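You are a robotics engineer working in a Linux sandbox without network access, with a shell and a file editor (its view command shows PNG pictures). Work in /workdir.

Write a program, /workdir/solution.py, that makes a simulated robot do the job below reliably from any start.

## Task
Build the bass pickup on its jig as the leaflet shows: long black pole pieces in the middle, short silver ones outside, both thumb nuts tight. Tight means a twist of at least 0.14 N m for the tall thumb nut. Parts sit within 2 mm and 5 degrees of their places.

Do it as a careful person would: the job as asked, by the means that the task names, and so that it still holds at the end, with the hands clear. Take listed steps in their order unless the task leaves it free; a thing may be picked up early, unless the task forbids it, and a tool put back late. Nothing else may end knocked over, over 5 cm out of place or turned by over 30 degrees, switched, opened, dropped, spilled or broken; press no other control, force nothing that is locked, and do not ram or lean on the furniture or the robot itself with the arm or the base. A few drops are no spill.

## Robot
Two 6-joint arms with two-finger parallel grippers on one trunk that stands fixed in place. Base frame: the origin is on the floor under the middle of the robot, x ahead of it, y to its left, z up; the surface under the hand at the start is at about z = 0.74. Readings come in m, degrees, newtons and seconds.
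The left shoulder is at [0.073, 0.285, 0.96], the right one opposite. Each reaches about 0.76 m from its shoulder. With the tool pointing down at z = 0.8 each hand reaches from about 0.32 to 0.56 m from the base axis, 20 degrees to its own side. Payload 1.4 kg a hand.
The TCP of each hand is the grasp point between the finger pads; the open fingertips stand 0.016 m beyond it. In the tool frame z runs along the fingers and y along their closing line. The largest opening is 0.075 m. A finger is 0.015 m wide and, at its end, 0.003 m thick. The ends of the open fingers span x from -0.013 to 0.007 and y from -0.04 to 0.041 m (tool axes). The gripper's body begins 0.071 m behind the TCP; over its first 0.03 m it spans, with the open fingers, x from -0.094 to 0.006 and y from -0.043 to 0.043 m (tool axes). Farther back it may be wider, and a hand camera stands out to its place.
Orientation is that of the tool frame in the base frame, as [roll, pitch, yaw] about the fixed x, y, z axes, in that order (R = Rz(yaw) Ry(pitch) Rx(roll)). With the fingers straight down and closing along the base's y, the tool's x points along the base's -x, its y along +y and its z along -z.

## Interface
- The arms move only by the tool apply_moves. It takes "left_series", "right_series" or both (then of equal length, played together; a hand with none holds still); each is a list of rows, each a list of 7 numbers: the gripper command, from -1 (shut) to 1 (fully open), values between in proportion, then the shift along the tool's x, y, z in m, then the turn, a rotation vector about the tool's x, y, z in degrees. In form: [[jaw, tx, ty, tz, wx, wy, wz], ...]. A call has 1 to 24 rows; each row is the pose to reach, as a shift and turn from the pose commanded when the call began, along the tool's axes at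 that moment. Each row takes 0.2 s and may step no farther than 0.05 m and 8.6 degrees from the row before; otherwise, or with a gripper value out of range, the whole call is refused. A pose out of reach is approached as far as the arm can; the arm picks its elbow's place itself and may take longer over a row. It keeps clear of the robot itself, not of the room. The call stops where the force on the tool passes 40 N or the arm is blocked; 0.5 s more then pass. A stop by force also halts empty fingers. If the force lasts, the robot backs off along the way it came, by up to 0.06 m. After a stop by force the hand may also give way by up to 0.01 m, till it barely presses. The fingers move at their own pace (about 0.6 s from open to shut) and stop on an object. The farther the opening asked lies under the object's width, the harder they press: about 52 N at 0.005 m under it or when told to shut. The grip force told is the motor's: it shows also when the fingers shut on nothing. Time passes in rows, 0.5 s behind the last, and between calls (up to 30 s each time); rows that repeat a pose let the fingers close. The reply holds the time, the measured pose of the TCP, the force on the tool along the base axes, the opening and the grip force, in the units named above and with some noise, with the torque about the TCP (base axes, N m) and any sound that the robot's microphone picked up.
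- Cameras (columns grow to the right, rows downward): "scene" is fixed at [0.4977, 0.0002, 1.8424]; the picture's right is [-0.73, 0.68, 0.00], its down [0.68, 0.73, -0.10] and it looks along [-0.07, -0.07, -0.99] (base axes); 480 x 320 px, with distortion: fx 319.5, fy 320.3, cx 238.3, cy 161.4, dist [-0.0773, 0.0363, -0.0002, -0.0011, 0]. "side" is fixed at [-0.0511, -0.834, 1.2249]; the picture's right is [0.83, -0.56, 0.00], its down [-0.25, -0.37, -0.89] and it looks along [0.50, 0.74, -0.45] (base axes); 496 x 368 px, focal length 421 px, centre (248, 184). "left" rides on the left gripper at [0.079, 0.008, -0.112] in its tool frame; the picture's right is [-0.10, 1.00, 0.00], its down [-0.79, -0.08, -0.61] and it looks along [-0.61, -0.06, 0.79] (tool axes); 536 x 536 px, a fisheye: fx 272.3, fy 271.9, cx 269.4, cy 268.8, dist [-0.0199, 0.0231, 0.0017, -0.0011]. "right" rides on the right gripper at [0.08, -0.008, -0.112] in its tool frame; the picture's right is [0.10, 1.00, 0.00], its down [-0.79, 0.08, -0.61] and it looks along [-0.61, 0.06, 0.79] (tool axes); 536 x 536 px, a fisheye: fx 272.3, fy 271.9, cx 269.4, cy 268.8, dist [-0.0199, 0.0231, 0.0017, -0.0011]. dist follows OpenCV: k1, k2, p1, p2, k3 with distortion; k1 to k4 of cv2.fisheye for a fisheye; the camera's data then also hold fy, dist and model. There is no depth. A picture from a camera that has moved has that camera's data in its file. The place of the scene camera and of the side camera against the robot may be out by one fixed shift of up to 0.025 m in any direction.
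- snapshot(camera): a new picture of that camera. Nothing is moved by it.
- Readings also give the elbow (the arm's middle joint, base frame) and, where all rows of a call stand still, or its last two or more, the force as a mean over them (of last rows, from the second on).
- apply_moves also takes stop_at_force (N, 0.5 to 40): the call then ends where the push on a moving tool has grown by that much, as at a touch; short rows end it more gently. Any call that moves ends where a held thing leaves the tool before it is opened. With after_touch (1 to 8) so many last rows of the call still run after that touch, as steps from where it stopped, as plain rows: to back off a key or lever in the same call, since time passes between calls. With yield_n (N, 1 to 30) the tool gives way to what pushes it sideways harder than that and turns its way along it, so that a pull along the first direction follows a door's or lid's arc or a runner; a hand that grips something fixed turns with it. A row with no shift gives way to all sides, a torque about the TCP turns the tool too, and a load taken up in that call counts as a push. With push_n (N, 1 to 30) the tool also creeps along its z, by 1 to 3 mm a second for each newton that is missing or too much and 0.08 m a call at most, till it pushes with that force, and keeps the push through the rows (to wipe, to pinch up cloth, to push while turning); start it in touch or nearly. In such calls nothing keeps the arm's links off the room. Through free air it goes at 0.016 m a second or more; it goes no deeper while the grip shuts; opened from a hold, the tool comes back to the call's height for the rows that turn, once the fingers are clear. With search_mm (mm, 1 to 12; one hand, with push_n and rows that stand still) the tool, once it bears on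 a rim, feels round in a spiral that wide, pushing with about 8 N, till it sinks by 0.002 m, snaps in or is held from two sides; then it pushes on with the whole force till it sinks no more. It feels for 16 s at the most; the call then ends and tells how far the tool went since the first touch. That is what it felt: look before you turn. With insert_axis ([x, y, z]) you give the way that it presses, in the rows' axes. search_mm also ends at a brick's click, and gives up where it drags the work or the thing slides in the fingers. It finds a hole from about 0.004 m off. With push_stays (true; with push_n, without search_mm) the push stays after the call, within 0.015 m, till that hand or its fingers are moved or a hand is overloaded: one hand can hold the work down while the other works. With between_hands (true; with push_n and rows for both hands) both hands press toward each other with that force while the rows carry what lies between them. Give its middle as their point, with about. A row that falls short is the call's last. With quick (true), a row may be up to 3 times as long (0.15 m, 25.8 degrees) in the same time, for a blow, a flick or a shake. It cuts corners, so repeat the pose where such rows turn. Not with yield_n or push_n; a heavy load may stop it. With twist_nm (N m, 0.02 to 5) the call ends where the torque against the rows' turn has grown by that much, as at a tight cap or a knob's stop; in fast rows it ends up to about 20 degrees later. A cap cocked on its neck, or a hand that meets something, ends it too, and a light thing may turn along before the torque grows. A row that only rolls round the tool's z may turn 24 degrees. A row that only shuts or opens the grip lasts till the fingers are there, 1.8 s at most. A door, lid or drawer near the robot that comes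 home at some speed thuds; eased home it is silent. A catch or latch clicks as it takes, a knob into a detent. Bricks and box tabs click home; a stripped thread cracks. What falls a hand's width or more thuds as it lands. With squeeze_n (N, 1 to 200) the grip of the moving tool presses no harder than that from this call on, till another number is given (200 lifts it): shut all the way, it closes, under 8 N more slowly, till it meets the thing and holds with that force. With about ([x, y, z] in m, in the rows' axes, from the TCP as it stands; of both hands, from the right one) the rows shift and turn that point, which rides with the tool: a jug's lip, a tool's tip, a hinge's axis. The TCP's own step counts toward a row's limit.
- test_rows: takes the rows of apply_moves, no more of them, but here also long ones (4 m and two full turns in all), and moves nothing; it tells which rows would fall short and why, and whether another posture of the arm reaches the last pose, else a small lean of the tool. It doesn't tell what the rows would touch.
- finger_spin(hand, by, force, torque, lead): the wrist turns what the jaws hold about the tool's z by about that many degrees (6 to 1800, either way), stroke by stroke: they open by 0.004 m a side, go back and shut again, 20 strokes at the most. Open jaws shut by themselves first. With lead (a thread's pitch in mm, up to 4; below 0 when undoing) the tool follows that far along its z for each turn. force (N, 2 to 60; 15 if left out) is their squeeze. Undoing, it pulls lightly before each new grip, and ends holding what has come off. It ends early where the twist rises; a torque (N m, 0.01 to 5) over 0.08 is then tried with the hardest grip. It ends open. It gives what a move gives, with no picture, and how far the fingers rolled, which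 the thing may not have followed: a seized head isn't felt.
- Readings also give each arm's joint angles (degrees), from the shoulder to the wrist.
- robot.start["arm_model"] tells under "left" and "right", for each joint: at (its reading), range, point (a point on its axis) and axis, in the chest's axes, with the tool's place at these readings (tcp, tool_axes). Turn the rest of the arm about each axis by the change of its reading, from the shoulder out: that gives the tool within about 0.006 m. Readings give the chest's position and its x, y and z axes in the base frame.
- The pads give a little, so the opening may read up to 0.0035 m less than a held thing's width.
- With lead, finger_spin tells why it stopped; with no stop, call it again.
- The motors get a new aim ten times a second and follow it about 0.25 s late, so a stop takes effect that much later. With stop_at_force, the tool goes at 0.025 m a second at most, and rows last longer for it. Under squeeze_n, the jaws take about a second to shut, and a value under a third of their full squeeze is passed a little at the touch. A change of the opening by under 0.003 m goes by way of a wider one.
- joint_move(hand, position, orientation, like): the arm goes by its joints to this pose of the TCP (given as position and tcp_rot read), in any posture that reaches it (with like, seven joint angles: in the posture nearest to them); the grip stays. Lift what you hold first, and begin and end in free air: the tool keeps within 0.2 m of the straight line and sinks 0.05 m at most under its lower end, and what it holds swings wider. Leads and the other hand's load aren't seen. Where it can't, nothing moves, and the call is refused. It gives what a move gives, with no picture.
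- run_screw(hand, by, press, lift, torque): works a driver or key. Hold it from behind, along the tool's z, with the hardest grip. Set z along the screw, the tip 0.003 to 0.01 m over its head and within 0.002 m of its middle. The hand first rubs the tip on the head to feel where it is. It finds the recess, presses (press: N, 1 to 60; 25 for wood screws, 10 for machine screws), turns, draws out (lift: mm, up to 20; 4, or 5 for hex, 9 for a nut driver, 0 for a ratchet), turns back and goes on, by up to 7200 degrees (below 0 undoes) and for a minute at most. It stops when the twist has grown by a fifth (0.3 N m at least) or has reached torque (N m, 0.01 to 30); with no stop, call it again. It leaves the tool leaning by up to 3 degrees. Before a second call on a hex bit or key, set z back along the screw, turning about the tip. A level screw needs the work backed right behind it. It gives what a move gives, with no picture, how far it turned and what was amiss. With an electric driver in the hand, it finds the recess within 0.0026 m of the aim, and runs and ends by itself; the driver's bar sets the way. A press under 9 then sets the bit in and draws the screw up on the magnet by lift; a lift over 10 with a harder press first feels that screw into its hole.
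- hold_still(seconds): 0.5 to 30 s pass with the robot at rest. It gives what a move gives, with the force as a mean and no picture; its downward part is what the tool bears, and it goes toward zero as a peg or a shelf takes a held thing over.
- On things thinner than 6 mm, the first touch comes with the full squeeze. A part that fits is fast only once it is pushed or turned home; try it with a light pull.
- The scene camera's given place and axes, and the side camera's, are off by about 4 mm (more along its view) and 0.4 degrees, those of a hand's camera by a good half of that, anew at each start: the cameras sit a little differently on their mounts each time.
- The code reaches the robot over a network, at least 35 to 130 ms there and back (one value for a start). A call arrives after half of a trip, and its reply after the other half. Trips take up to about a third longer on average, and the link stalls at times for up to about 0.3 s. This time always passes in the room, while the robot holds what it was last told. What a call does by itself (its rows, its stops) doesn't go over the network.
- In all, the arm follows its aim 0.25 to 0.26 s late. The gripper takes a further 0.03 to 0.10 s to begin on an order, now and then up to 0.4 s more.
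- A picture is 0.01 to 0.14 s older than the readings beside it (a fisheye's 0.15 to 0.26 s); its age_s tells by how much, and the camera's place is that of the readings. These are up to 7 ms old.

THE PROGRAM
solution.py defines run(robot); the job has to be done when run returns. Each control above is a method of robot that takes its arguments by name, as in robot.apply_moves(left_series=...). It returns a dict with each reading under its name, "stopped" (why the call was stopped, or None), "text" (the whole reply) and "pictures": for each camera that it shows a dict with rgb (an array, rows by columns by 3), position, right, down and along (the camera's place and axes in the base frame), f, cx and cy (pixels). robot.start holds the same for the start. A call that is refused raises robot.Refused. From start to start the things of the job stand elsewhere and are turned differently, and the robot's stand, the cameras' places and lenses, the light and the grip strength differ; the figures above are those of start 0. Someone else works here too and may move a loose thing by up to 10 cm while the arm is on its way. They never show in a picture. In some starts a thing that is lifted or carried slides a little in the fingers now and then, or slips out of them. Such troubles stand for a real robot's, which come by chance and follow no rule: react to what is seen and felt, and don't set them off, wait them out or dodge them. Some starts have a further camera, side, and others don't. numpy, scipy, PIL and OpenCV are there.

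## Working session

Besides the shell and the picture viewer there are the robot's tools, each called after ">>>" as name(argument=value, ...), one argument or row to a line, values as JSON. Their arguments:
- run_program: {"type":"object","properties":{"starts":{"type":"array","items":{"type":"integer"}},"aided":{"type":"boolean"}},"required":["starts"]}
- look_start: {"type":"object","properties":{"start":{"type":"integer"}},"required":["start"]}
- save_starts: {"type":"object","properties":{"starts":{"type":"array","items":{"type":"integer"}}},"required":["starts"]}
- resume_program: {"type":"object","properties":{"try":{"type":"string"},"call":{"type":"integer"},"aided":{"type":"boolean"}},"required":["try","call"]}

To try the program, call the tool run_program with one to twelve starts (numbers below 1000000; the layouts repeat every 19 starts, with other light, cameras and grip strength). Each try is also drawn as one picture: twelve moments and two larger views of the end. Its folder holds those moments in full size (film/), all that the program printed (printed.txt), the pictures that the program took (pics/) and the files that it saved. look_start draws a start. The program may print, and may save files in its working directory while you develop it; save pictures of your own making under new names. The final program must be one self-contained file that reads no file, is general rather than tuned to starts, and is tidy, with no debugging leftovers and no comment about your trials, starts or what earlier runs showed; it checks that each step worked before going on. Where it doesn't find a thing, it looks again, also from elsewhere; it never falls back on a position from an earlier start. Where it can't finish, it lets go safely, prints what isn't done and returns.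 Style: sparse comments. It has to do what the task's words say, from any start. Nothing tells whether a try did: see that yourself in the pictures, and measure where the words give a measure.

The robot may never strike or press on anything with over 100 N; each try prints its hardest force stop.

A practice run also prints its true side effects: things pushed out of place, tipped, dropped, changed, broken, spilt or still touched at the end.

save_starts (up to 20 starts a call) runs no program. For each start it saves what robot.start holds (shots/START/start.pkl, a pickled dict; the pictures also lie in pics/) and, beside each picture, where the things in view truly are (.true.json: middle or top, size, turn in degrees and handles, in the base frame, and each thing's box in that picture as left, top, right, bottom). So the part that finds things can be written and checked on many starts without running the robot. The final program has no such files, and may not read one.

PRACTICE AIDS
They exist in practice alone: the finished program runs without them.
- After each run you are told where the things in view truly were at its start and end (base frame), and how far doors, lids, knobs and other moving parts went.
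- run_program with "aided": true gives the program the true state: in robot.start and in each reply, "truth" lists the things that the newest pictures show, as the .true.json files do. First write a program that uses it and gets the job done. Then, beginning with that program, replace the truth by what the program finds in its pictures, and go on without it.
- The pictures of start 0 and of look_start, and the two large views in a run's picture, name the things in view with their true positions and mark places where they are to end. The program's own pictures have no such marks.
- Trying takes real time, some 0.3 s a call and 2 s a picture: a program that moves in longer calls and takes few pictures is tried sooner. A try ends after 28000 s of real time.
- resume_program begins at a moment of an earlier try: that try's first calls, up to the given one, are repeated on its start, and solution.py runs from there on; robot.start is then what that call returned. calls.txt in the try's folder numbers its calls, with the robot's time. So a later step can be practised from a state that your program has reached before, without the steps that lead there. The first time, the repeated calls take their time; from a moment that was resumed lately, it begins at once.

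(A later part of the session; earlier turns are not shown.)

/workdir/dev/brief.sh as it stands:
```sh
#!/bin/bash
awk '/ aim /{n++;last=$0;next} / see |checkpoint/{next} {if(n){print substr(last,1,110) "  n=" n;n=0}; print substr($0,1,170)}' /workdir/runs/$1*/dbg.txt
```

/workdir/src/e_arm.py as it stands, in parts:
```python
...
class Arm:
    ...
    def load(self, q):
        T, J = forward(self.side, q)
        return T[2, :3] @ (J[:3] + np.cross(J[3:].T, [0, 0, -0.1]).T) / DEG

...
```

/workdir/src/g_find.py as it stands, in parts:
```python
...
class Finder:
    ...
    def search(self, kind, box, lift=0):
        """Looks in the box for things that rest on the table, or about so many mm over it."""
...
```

View /workdir/v/a.png

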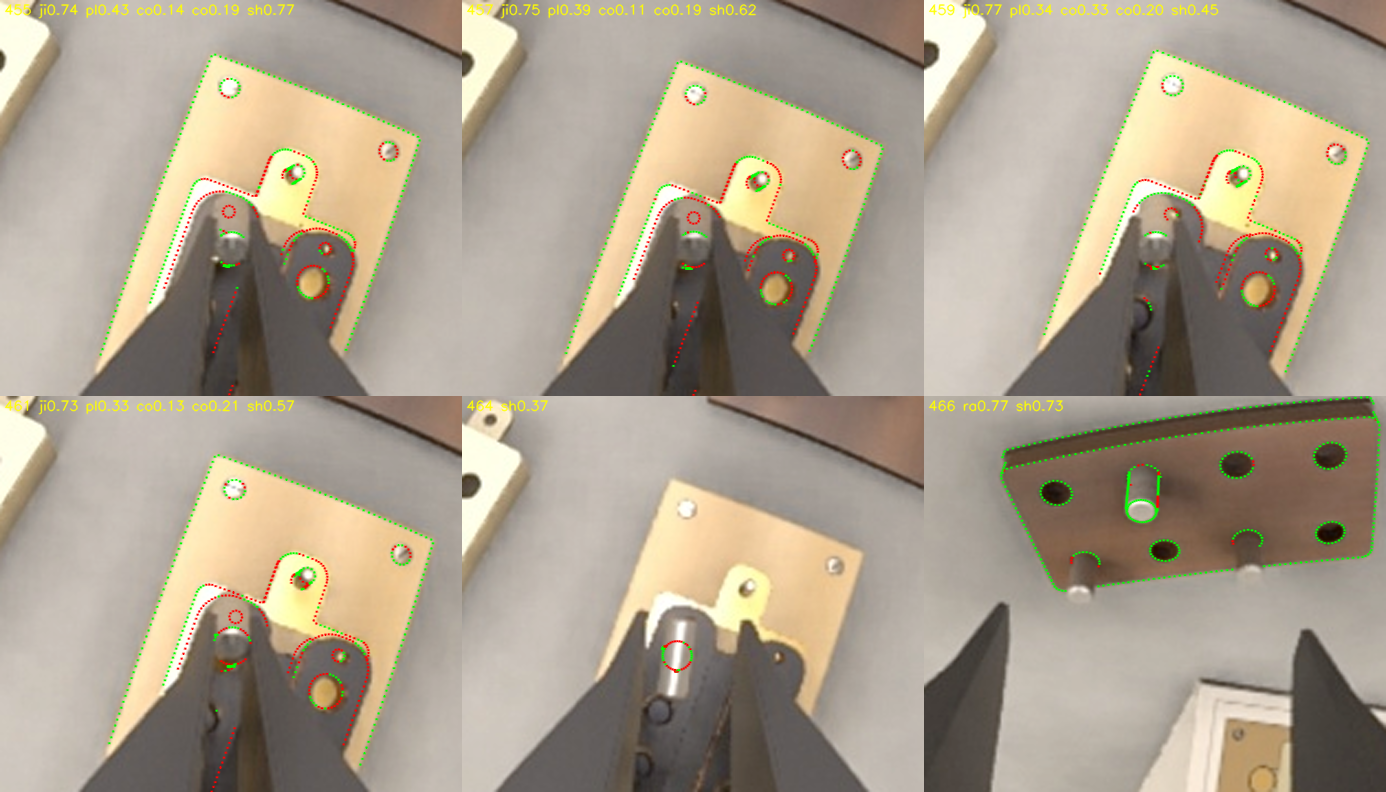

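```bash
cd /workdir/runs; for s in 1 3 4 5 7 9 10 11 12 14 16; do echo -n "s$s: "; awk '/ way (long|short)/{p=$0; sub(/.*@0 p/,"",p); sub(/ .*/,"",p); w=1} / width /&&w{w=2;wd=$3;next} w==2&&/ see /{printf "p%s w%s %s | ",p,wd,$NF; w=0} w==2&&/MISHAP/{printf "p%s w%s X | ",p,wd;w=0}' 023_start$s/dbg.txt | sed 's/longpole/L/g;s/shortpole/S/g'; echo; done
```

```text
s1: p20 w8.1 L:0.58(3.8,0.2) | p20 w7.8 L:0.53(3.3,0.4) | p0 w7.9 L:0.62(5.9,0.6) | p20 w8.1 L:0.55(6.7,0.3) | p0 w0.0 X | p55 w8.3 L:0.57(3.3,0.2) | p15 w7.9 S:0.52(2.2,0.2) | p5 w8.3 S:0.75(3.6,0.5) | p20 w7.9 S:0.65(1.2,0.2) | p20 w8.0 S:0.56(0.6,0.1) | 
s3: p25 w7.8 L:0.63(3.4,0.7) | p20 w8.0 L:0.52(3.9,0.8) | p30 w8.0 L:0.77(3.6,0.5) | p25 w8.2 L:0.75(2.5,0.3) | p30 w8.2 S:0.81(1.0,0.1) | p25 w8.0 S:0.59(2.0,0.1) | p25 w8.3 S:0.67(1.0,0.3) | p25 w8.0 S:0.70(1.1,0.7) | 
s4: p20 w8.0 L:0.46(4.4,0.3) | p20 w7.9 L:0.49(5.8,0.2) | p20 w8.2 L*:0.80(9.4,7.5) | p20 w8.0 L**:0.79(10.1,7.5) | p-5 w8.0 S**:0.84(22.7,25.7) | p20 w8.4 S:0.67(1.0,0.3) | p20 w8.3 S*:0.81(3.8,5.1) | p20 w8.1 S:0.73(1.0,0.1) | 
s5: p0 w7.9 L**:0.71(18.5,7.4) | p0 w8.1 L:0.81(8.7,0.6) | p0 w8.2 L:0.69(6.3,0.3) | p-5 w7.9 L:0.71(5.7,0.1) | p5 w8.2 L*:0.60(9.7,1.5) | p0 w8.0 S:0.45(2.4,0.5) | p5 w8.2 S:0.70(3.1,0.2) | p20 w8.2 S:0.54(1.8,0.4) | p15 w8.3 S:0.66(1.2,0.1) | 
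s7: p0 w8.3 L*:0.81(8.2,3.0) | p5 w8.2 L:0.73(7.5,0.2) | p0 w8.2 L:0.57(7.4,0.1) | p5 w7.9 L*:0.65(13.8,5.3) | p0 w8.3 S**:0.88(42.0,31.1) | p5 w8.2 S:0.69(1.8,0.4) | p5 w7.9 S:0.63(3.8,0.2) | p5 w8.0 S:0.55(1.7,0.1) | 
s9: p20 w8.2 L:0.71(4.9,1.0) | p15 w8.0 L:0.70(5.6,0.7) | p25 w0.2 X | p25 w8.0 L*:0.79(7.0,4.9) | p20 w0.0 X | p-10 w0.0 X | p35 w7.9 L:0.53(1.8,0.3) | p20 w8.2 S:0.72(1.9,0.3) | p20 w8.4 X | p25 w8.0 S:0.75(2.4,0.5) | p25 w8.2 S*:0.68(2.3,4.1) | p10 w0.1 X | p20 w0.0 X | 
s10: p30 w8.1 L:0.50(6.0,0.4) | p25 w7.7 L:0.57(3.3,0.4) | p25 w8.3 L:0.59(5.8,0.5) | p35 w8.2 L:0.46(9.2,0.2) | p25 w8.0 L*:0.74(4.7,5.3) | p25 w7.8 L:0.56(3.8,0.4) | p25 w8.1 S:0.43(1.8,0.8) | p20 w8.1 S:0.52(1.0,0.4) | p20 w8.0 S:0.65(1.9,0.4) | p30 w7.9 S:0.56(1.2,0.4) | p25 w0.0 X | p25 w0.0 X | 
s11: p25 w8.2 L:0.57(1.5,0.4) | p25 w8.1 L:0.44(7.0,0.2) | p20 w7.9 L:0.69(4.3,0.5) | p30 w8.0 L:0.57(3.7,0.2) | p30 w8.1 L:0.44(4.9,0.8) | p-40 w7.9 L:0.86(0.4,0.2) | p25 w8.0 S:0.53(1.4,0.3) | p20 w8.0 S:0.64(1.3,0.1) | p25 w7.8 S:0.64(0.6,0.7) | p25 w8.0 S**:0.45(10.8,5.5) | 
s12: p20 w8.3 L*:0.63(9.7,6.6) | p20 w8.1 L*:0.86(9.2,6.8) | p20 w8.0 L:0.59(5.4,0.5) | p20 w8.0 L:0.70(6.2,0.7) | p20 w0.0 X | p-40 w8.0 L:0.82(4.2,0.1) | p15 w7.8 S:0.50(0.2,0.2) | p0 w8.0 S:0.72(1.4,0.6) | p20 w8.1 S:0.80(0.7,0.2) | p20 w7.9 S:0.72(1.0,0.1) | 
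s14: p20 w7.9 L:0.65(6.3,0.5) | p0 w7.6 L:0.71(4.0,0.3) | p20 w8.0 L**:0.76(8.9,6.8) | p20 w7.9 L*:0.77(7.7,6.4) | p20 w8.0 S:0.52(2.7,0.2) | p15 w7.9 S:0.63(2.2,0.6) | p20 w8.1 S:0.47(3.2,0.5) | p20 w8.2 S:0.54(1.4,0.4) | 
s16: p20 w7.9 L:0.67(5.9,0.7) | p-5 w8.4 L:0.69(3.9,0.1) | p25 w8.2 L:0.64(3.8,0.6) | p20 w8.0 L:0.73(5.1,0.3) | p20 w8.3 S:0.79(1.5,0.3) | p0 w8.1 S:0.60(1.8,0.4) | p25 w8.3 S:0.72(1.2,0.3) | p20 w8.1 S:0.55(3.2,0.4) | 
```

```bash
cd /workdir/dev; ./brief.sh 023_start10 | awk '$1>=257' | cut -c1-140 | grep -v "grasp\|aim \|search_at" | awk '/ tap .*False/{n++; if(n>3) next} !/ tap /{n=0} {print}' | head -90
```

```text
 257 sits coil [0.74 0.76] [-0.52 -0.92  0.81] [-0.43 -0.83  1.5 ]
 257 DONE 5 coil 417 1108
 258 way long pole(446,-149,5.2,82,0.6) <right w10@0 p30 y30 o24 c0.5> <right w10@0 p30 y-60 o24 c0.9> False
 274 width 8.1
 291 tap [ 2.32  0.07 -5.91 -0.4   1.54  0.6 ] True
 292 lowered [ 3.26  0.63  6.29  0.03 -0.59  0.26]
 293 down [ 4.16  0.34  6.5   0.04 -0.61  0.16]
 303 tap [ 0.42 -0.03 -1.5  -0.36 -0.05 -0.01] False
 311 tap [ 0.65  0.02 -0.42 -0.46 -0.65 -0.07] False
 319 tap [ 1.12  0.03 -0.58 -0.51 -0.92 -0.08] False
 394 MISHAP the long pole does not go into its seat
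 403 way long pole(412,-3,-0.1,90,0.1) <left w10@0 p25 y-120 o24 c0.3> <left w10@0 p25 y-120 o24 c0.7> False
 414 width 7.7
 426 tap [-1.8   0.12 -5.88  1.13  0.86 -2.49] True
 427 lowered [-0.7  -0.79  3.76  0.21 -0.   -0.29]
 428 down [-0.42 -0.42  4.05  0.22 -0.18 -0.19]
 431 sits long pole [0.56 0.  ] [-0. -0. -0.] [0. 0. 0.]
 431 DONE 6 long pole 622 2004
 431 way long pole(408,-174,4.9,82,0.4) <right w10@0 p25 y30 o24 c0.3> <right w10@0 p25 y-30 o24 c0.9> False
 442 width 8.3
 460 tap [1.42 0.18 0.99 0.4  0.41 0.43] False
 468 tap [-0.61  0.56 -3.64 -0.31  1.03 -0.05] True
 469 lowered [ 1.54  1.58 13.94  0.08 -0.52  0.32]
 470 lowered [ 1.57  1.48 14.12  0.21 -0.72  0.47]
 471 lowered [ 1.72  0.96 14.    0.54 -1.01  0.5 ]
 472 down [ 1.44 -0.08 14.25  0.58 -1.02  0.33]
 483 tap [ 0.66  0.28 -5.41 -2.11 -0.27 -9.33] True
 484 lowered [ 1.79  0.35  8.51 -0.33 -0.31  0.07]
 485 down [ 2.23  0.11  7.86 -0.45 -0.32  0.07]
 488 sits long pole [0.43 0.  ] [-0.  0. -0.] [0. 0. 0.]
 488 DONE 7 long pole 628 2466
 488 way long pole(398,-236,4.8,83,0.5) <right w10@0 p35 y15 o24 c0.7> <right w10@0 p35 y-30 o24 c1.2> False
 497 width 8.2
 515 tap [ 1.44  0.28 -0.17 -0.4   0.47 -2.42] False
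 525 tap [ 0.9   0.14 -1.04 -0.36  0.42 -3.79] False
 533 tap [ 1.41 -0.05 -0.66 -0.15  0.2  -4.43] False
 626 MISHAP the long pole does not go into its seat
 635 way long pole(406,2,-0.1,-15,0.0) <left w10@0 p25 y30 o24 c0.3> <left w10@0 p25 y-135 o24 c0.6> False
 648 width 8.0
 658 tap [-1.78 -0.48 -5.61  0.28  0.68 -1.3 ] True
 659 lowered [-0.47  0.04  7.54 -0.03  0.23 -0.1 ]
 660 down [-0.24 -0.13  7.63 -0.07  0.22 -0.01]
 663 sits long pole [0.54 0.  ] [-0. -0. -0.] [ 0. -0.  0.]
 663 DONE 8 long pole 904 3311
 663 way long pole(435,-210,4.7,85,0.7) <right w10@0 p25 y15 o24 c0.3> <right w10@0 p25 y-30 o24 c1.3> False
 675 width 7.8
 688 tap [-0.71  0.1  -6.39  0.28  0.68 -0.81] True
 689 lowered [-0.2   0.04  3.23 -0.1   0.04  0.02]
 690 down [ 0.13 -0.22  3.78 -0.13  0.06  0.08]
 693 sits long pole [0.41 0.  ] [-0. -0. -0.] [-0.  0.  0.]
 693 DONE 9 long pole 910 3455
 693 way short pole(406,-148,5.2,83,0.5) <right w10@0 p25 y30 o24 c0.3> <right w10@0 p25 y-45 o24 c1.3> False
 695 MISHAP the short pole is not where it was
 696 way short pole(424,-241,4.7,81,0.8) <right w10@0 p25 y-165 o24 c0.3> <right w10@0 p25 y-45 o24 c1.3> False
 716 width 8.1
 732 tap [ 0.86 -0.58  1.37 -0.74  1.58  0.7 ] False
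 741 tap [-1.24  0.41 -6.09 -0.74  1.64  0.31] True
 742 lowered [ 0.21  1.25  5.16 -0.25 -0.06  0.07]
 743 down [ 0.11  0.48  5.34 -0.24 -0.05 -0.04]
 746 sits short pole [0.51 0.56] [-1.89 -0.13  0.82] [-0.92  1.14  1.46]
 746 DONE 10 short pole 910 3719
 746 way short pole(434,-181,4.9,81,1.7) <right w10@0 p20 y-165 o24 c0.2> <right w10@0 p20 y-30 o24 c1.0> False
 756 width 8.1
 759   ! apply_moves stopped in row 8 (right hand): the held thing left the tool; the commanded pose is now the measured one ['stopped in ro
 760 MISHAP stopped in row 8 (right hand): the held thing left the tool
 760 way short pole(393,-206,5.0,79,0.6) <right w10@0 p20 y-165 o24 c0.2> <right w10@0 p20 y-30 o24 c1.0> False
 771 width 8.0
 781 tap [-1.42  0.82 -2.91  0.62 -0.31  4.65] True
 782 lowered [-0.86 -0.27  5.56 -0.05 -0.05 -0.05]
 783 down [-0.86 -0.01  5.49 -0.01 -0.1  -0.09]
 786 sits short pole [0.46 0.49] [-2.04 -0.33  1.36] [-0.45  2.28  2.66]
 786 DONE 11 short pole 910 3852
 790   found short pole(399,-149,5.2,79,0.3) 0.63 0.30540645 -0.09012724
 790 way short pole(399,-149,5.2,79,0.3) <left w10@0 p30 y-135 o24 c0.8> <left w10@0 p30 y-135 o24 c0.5> False
 824 width 7.9
 842 tap [ 1.06 -0.81  0.58  0.49 -0.32 -0.68] False
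 853 tap [-1.   -0.63 -5.59  0.91  0.74  0.29] True
 854 lowered [ 0.12 -2.07  7.01  0.16 -0.21 -0.15]
 855 down [-0.63 -0.47  6.4   0.16 -0.13  0.02]
 858 sits short pole [0.6  0.62] [-1.14 -1.33  0.17] [-0.92  0.17  0.77]
 858 DONE 12 short pole 1161 4134
 875   found short pole(430,-157,4.9,78,0.9) 0.34 -0.5560232 0.11399253
 875 way short pole(430,-157,4.9,78,0.9) <right w10@0 p25 y-90 o24 c0.3> <right w10@0 p25 y-30 o24 c1.5> False
 885 width 0.0
 887 MISHAP the fingers missed the short pole
 892   found short pole(431,-153,4.9,78,1.8) 0.38 -0.22977878 0.057275463
 892 way short pole(431,-153,4.9,78,1.8) <right w10@0 p25 y0 o24 c0.3> <right w10@0 p25 y-30 o24 c1.5> False
 903 width 0.0
 905 MISHAP the fingers missed the short pole
 944   found short pole(583,-97,4.7,164,90.0) 0.38 0.037641406 0.012451313
```

```bash
cd /workdir/dev; awk '$1>=274 && $1<=312' ../runs/023_start10/dbg.txt | cut -c1-150; python3 ov.py 023_start10 276 279 289 291 293 303 -z 3
```

```text
 274 width 8.1
 278    see 276 r longpole:0.50(6.0,0.4)
 280    see 278 r jig:0.69(1.5,0.4) plate:0.49(0.2,0.0) coil:0.48(0.4,0.1) coil:0.47(0.4,0.1) longpole:0.52(5.1,0.1)
 280    see 280 r jig:0.72(1.3,0.2) plate:0.52(0.2,0.0) coil:0.42(0.1,0.1) coil:0.41(0.1,0.0) longpole**:0.59(11.6,6.5)
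 280 aim [-3.21 -1.75  7.34  0.46  6.67 -0.34] [ 9.35  3.23 -1.19 -0.34 -8.27  0.04]
 282    see 282 r jig:0.70(1.2,0.1) plate:0.56(0.1,0.0) coil:0.33(0.2,0.0) coil:0.47(0.1,0.1) longpole:0.67(14.5,0.1)
 282 aim [-0.47  0.82 -0.62  0.52  3.93 -0.12] [ 0.43 -1.39  2.13 -0.44 -4.29  0.01]
 284    see 284 r jig:0.69(0.7,0.1) plate:0.54(0.1,0.0) coil:0.34(0.1,0.0) coil:0.47(0.1,0.0) longpole:0.79(14.7,0.3)
 284 aim [-0.11 -0.21 -0.08 -0.02  1.53  0.66] [ 0.13  0.34  1.91  0.01 -1.69 -0.07]
 286    see 286 r jig:0.70(0.9,0.1) plate:0.58(0.1,0.0) coil:0.35(0.2,0.0) coil:0.47(0.1,0.0) longpole:0.82(14.3,0.2)
 286 aim [2.11 0.66 3.06 0.22 0.97 0.12] [-1.82 -0.96  0.6  -0.16 -1.43 -0.01]
 288    see 288 r jig:0.70(0.3,0.1) plate:0.56(0.1,0.0) coil:0.38(0.2,0.0) coil:0.47(0.1,0.0) longpole:0.84(13.6,0.1)
 288 aim [ 1.72 -0.15  2.68 -0.26  1.17  0.58] [-1.38  0.38  0.76  0.23 -1.61 -0.06]
 291    see 291 r jig:0.68(0.7,0.1) plate:0.56(0.2,0.0) coil:0.41(0.1,0.0) coil:0.47(0.1,0.0) longpole:0.80(12.4,0.1)
 291 tap [ 2.32  0.07 -5.91 -0.4   1.54  0.6 ] True
 292 lowered [ 3.26  0.63  6.29  0.03 -0.59  0.26]
 293    see 293 r jig:0.66(0.7,0.1) plate:0.56(0.1,0.0) coil:0.46(0.1,0.0) coil:0.48(0.1,0.0) longpole:0.88(11.3,0.0)
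 293 down [ 4.16  0.34  6.5   0.04 -0.61  0.16]
 295    see 295 r jig:0.67(0.5,0.1) plate:0.37(0.2,0.0) coil:0.35(0.0,0.1) coil:0.30(0.1,0.0) longpole:0.87(10.9,0.1)
 295 aim [ 6.64  0.48 -2.59  0.04 -1.48  0.09] [-12.53  -0.92   2.95  -0.05   1.95  -0.01]
 297    see 297 r jig:0.69(0.2,0.0) plate:0.35(0.1,0.0) coil:0.41(0.1,0.1) coil:0.34(0.2,0.0) longpole:0.70(10.5,0.1)
 297 aim [ 2.33  0.18  4.31 -0.14 -0.76  0.05] [-1.52 -0.09  0.08  0.15  0.34 -0.01]
 299    see 299 r jig:0.69(0.2,0.0) plate:0.38(0.2,0.0) coil:0.43(0.1,0.1) coil:0.35(0.1,0.0) longpole:0.80(10.7,0.1)
 299 aim [ 0.99 -0.04  3.07 -0.28 -0.4  -0.01] [0.05 0.21 0.6  0.25 0.09 0.  ]
 303    see 303 r jig:0.69(0.4,0.0) plate:0.37(0.1,0.0) coil:0.39(0.1,0.1) coil:0.32(0.2,0.0) longpole:0.73(10.0,0.0)
 303 tap [ 0.42 -0.03 -1.5  -0.36 -0.05 -0.01] False
 305    see 305 r jig:0.68(0.2,0.0) plate:0.37(0.1,0.0) coil:0.40(0.1,0.0) coil:0.31(0.2,0.0) longpole:0.73(12.3,0.0)
 305 aim [-1.81 -0.13 -0.07 -0.39 -0.26 -0.01] [2.98 0.22 1.91 0.32 0.3  0.  ]
 307    see 307 r jig:0.69(0.4,0.1) plate:0.37(0.1,0.0) coil:0.41(0.1,0.1) coil:0.33(0.2,0.0) longpole:0.87(12.3,0.0)
 307 aim [ 1.63  0.08  4.15 -0.38 -1.09 -0.05] [-0.43  0.07  0.15  0.34  0.73  0.01]
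 311    see 311 r jig:0.69(0.4,0.1) plate:0.38(0.1,0.0) coil:0.41(0.1,0.0) coil:0.31(0.2,0.0) longpole:0.88(12.1,0.0)
 311 tap [ 0.65  0.02 -0.42 -0.46 -0.65 -0.07] False
```

View /workdir/v/a.png

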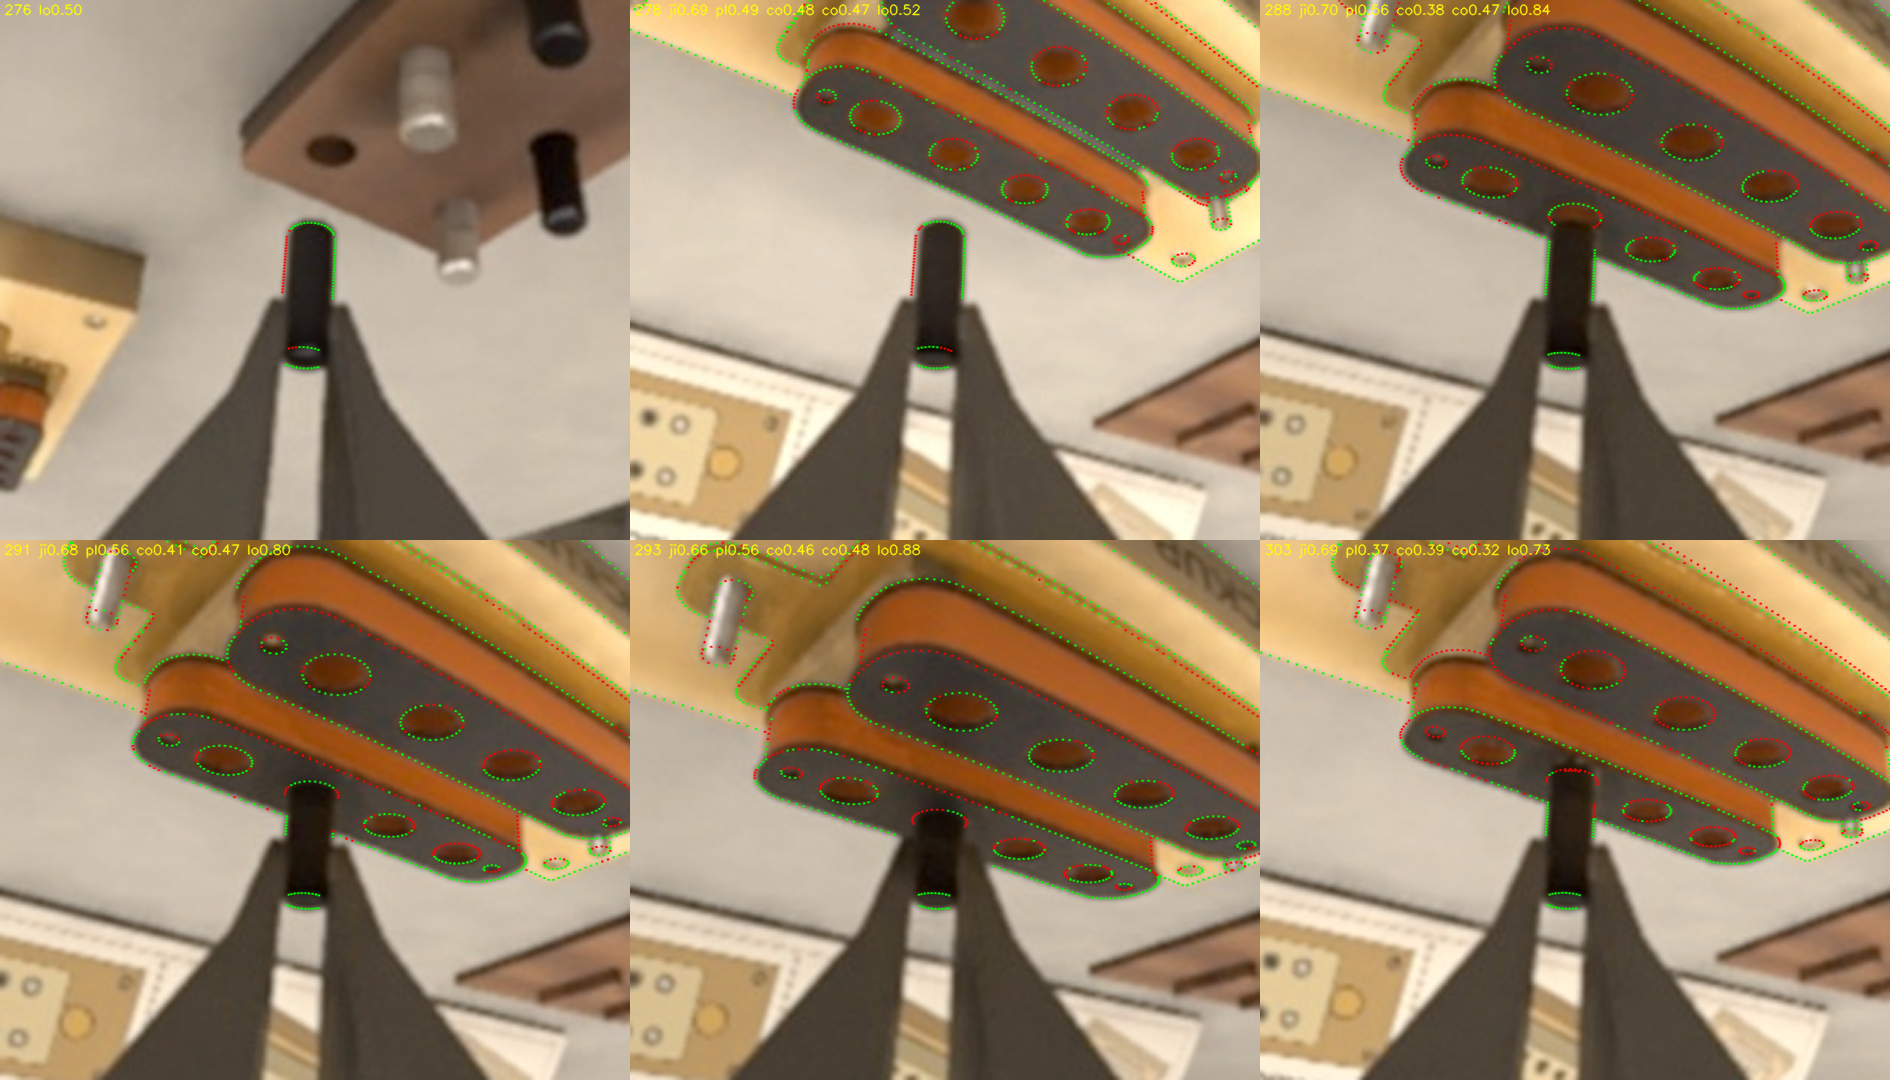

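```bash
cd /workdir/dev; cat > g1.py <<'E'
import pickle,cv2,numpy as np,re,glob
np.set_printoptions(precision=0,suppress=True,linewidth=200)
for s in (1,3,4,5,7,9,10,11,12,14,16):
    L=open(f'../runs/023_start{s}/dbg.txt').read().split('\n');res=[]
    for i,l in enumerate(L):
        if ' width 8' in l or ' width 7' in l:
            m=re.search(r'see (\d+) . longpole',L[i+1])
            if not m: continue
            d,j=pickle.load(open(f'../runs/023_start{s}/ov/%04d.pkl'%int(m.group(1)),'rb'));im=cv2.imdecode(j,1).astype(np.float32)
            uv=d[-1][1];v0=uv[:,1].min();v=v0+9;row=uv[np.abs(uv[:,1]-v)<2];u=row[:,0].mean()
            xs=np.arange(u-16,u+16,.125,dtype=np.float32)
            p=np.mean([cv2.remap(im,xs[None],np.full((1,len(xs)),v+k,np.float32),cv2.INTER_CUBIC)[0] for k in (-2,-1,0,1,2)],0).mean(1).clip(0)
            if min(p[:20].mean(),p[-20:].mean())<110: continue
            w=[]
            for g in (1,2.2):
                q=p**g;st=q[8:]-q[:-8];w.append((st.argmax()-st.argmin())/8)
            res.append('%.1f/%.1f'%tuple(w));last=p[::8]
    print(s,res)
print(last)
E
python3 g1.py
```

```text
1 ['16.0/17.5']
3 ['16.0/16.9']
4 ['15.1/16.5', '15.2/16.5']/workdir/dev/g1.py:10: RuntimeWarning: Mean of empty slice.
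  uv=d[-1][1];v0=uv[:,1].min();v=v0+9;row=uv[np.abs(uv[:,1]-v)<2];u=row[:,0].mean()
numpy/_core/_methods.py:144: RuntimeWarning: invalid value encountered in divide
  ret = ret.dtype.type(ret / rcount)
Traceback (most recent call last):
  File "/workdir/dev/g1.py", line 11, in <module>
    xs=np.arange(u-16,u+16,.125,dtype=np.float32)
ValueError: arange: cannot compute length
```

```bash
cd /workdir/dev; sed -i 's/;u=row\[:,0\].mean()/\n            if len(row)<2 or np.ptp(row[:,0])<10: continue\n            u=(row[:,0].min()+row[:,0].max())\/2/; s/print(s,res)/print(s,res,last[3:15] if res else "")/; s/for g in (1,2.2)/for g in (1,1.6,2.2)/; s/%.1f\/%.1f/%.1f\/%.1f\/%.1f/' g1.py; python3 g1.py
```

```text
1 ['16.0/17.0/17.5'] [151. 150. 151. 151. 147. 131.  91.  48.  20.  17.  21.  27.]
3 ['16.0/16.5/16.9'] [116. 118. 118. 123. 117.  72.  28.  16.  16.  16.  16.  16.]
4 ['15.2/16.1/16.5', '15.2/16.0/16.5'] [158. 158. 161. 164. 160. 126.  67.  28.  17.  16.  16.  15.]
5 [] 
7 [] 
9 ['16.1/16.8/17.1'] [141. 141. 143. 145. 142. 112.  61.  25.  17.  19.  18.  18.]
10 ['15.6/16.4/16.8', '15.4/15.9/16.2', '15.5/16.1/16.4'] [118. 118. 119. 121. 119.  86.  37.  22.  20.  18.  19.  18.]
11 ['15.2/15.6/16.2', '14.9/15.6/16.4'] [114. 113. 114. 114. 112. 102.  77.  43.  18.  10.  10.  10.]
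12 ['16.1/16.6/16.9', '16.2/16.8/17.0'] [118. 119. 121. 125. 122.  71.  26.  12.  12.  11.  11.  10.]
14 [] 
16 ['15.2/15.8/16.0', '15.4/16.5/16.9'] [125. 126. 125. 128. 121.  83.  41.  13.  10.  11.  11.  11.]
[124. 125. 126. 125. 126. 125. 128. 121.  83.  41.  13.  10.  11.  11.  11.  12.  12.  12.  13.  13.  14.  15.  18.  36.  85. 136. 135. 133. 133. 134. 135. 136.]
```

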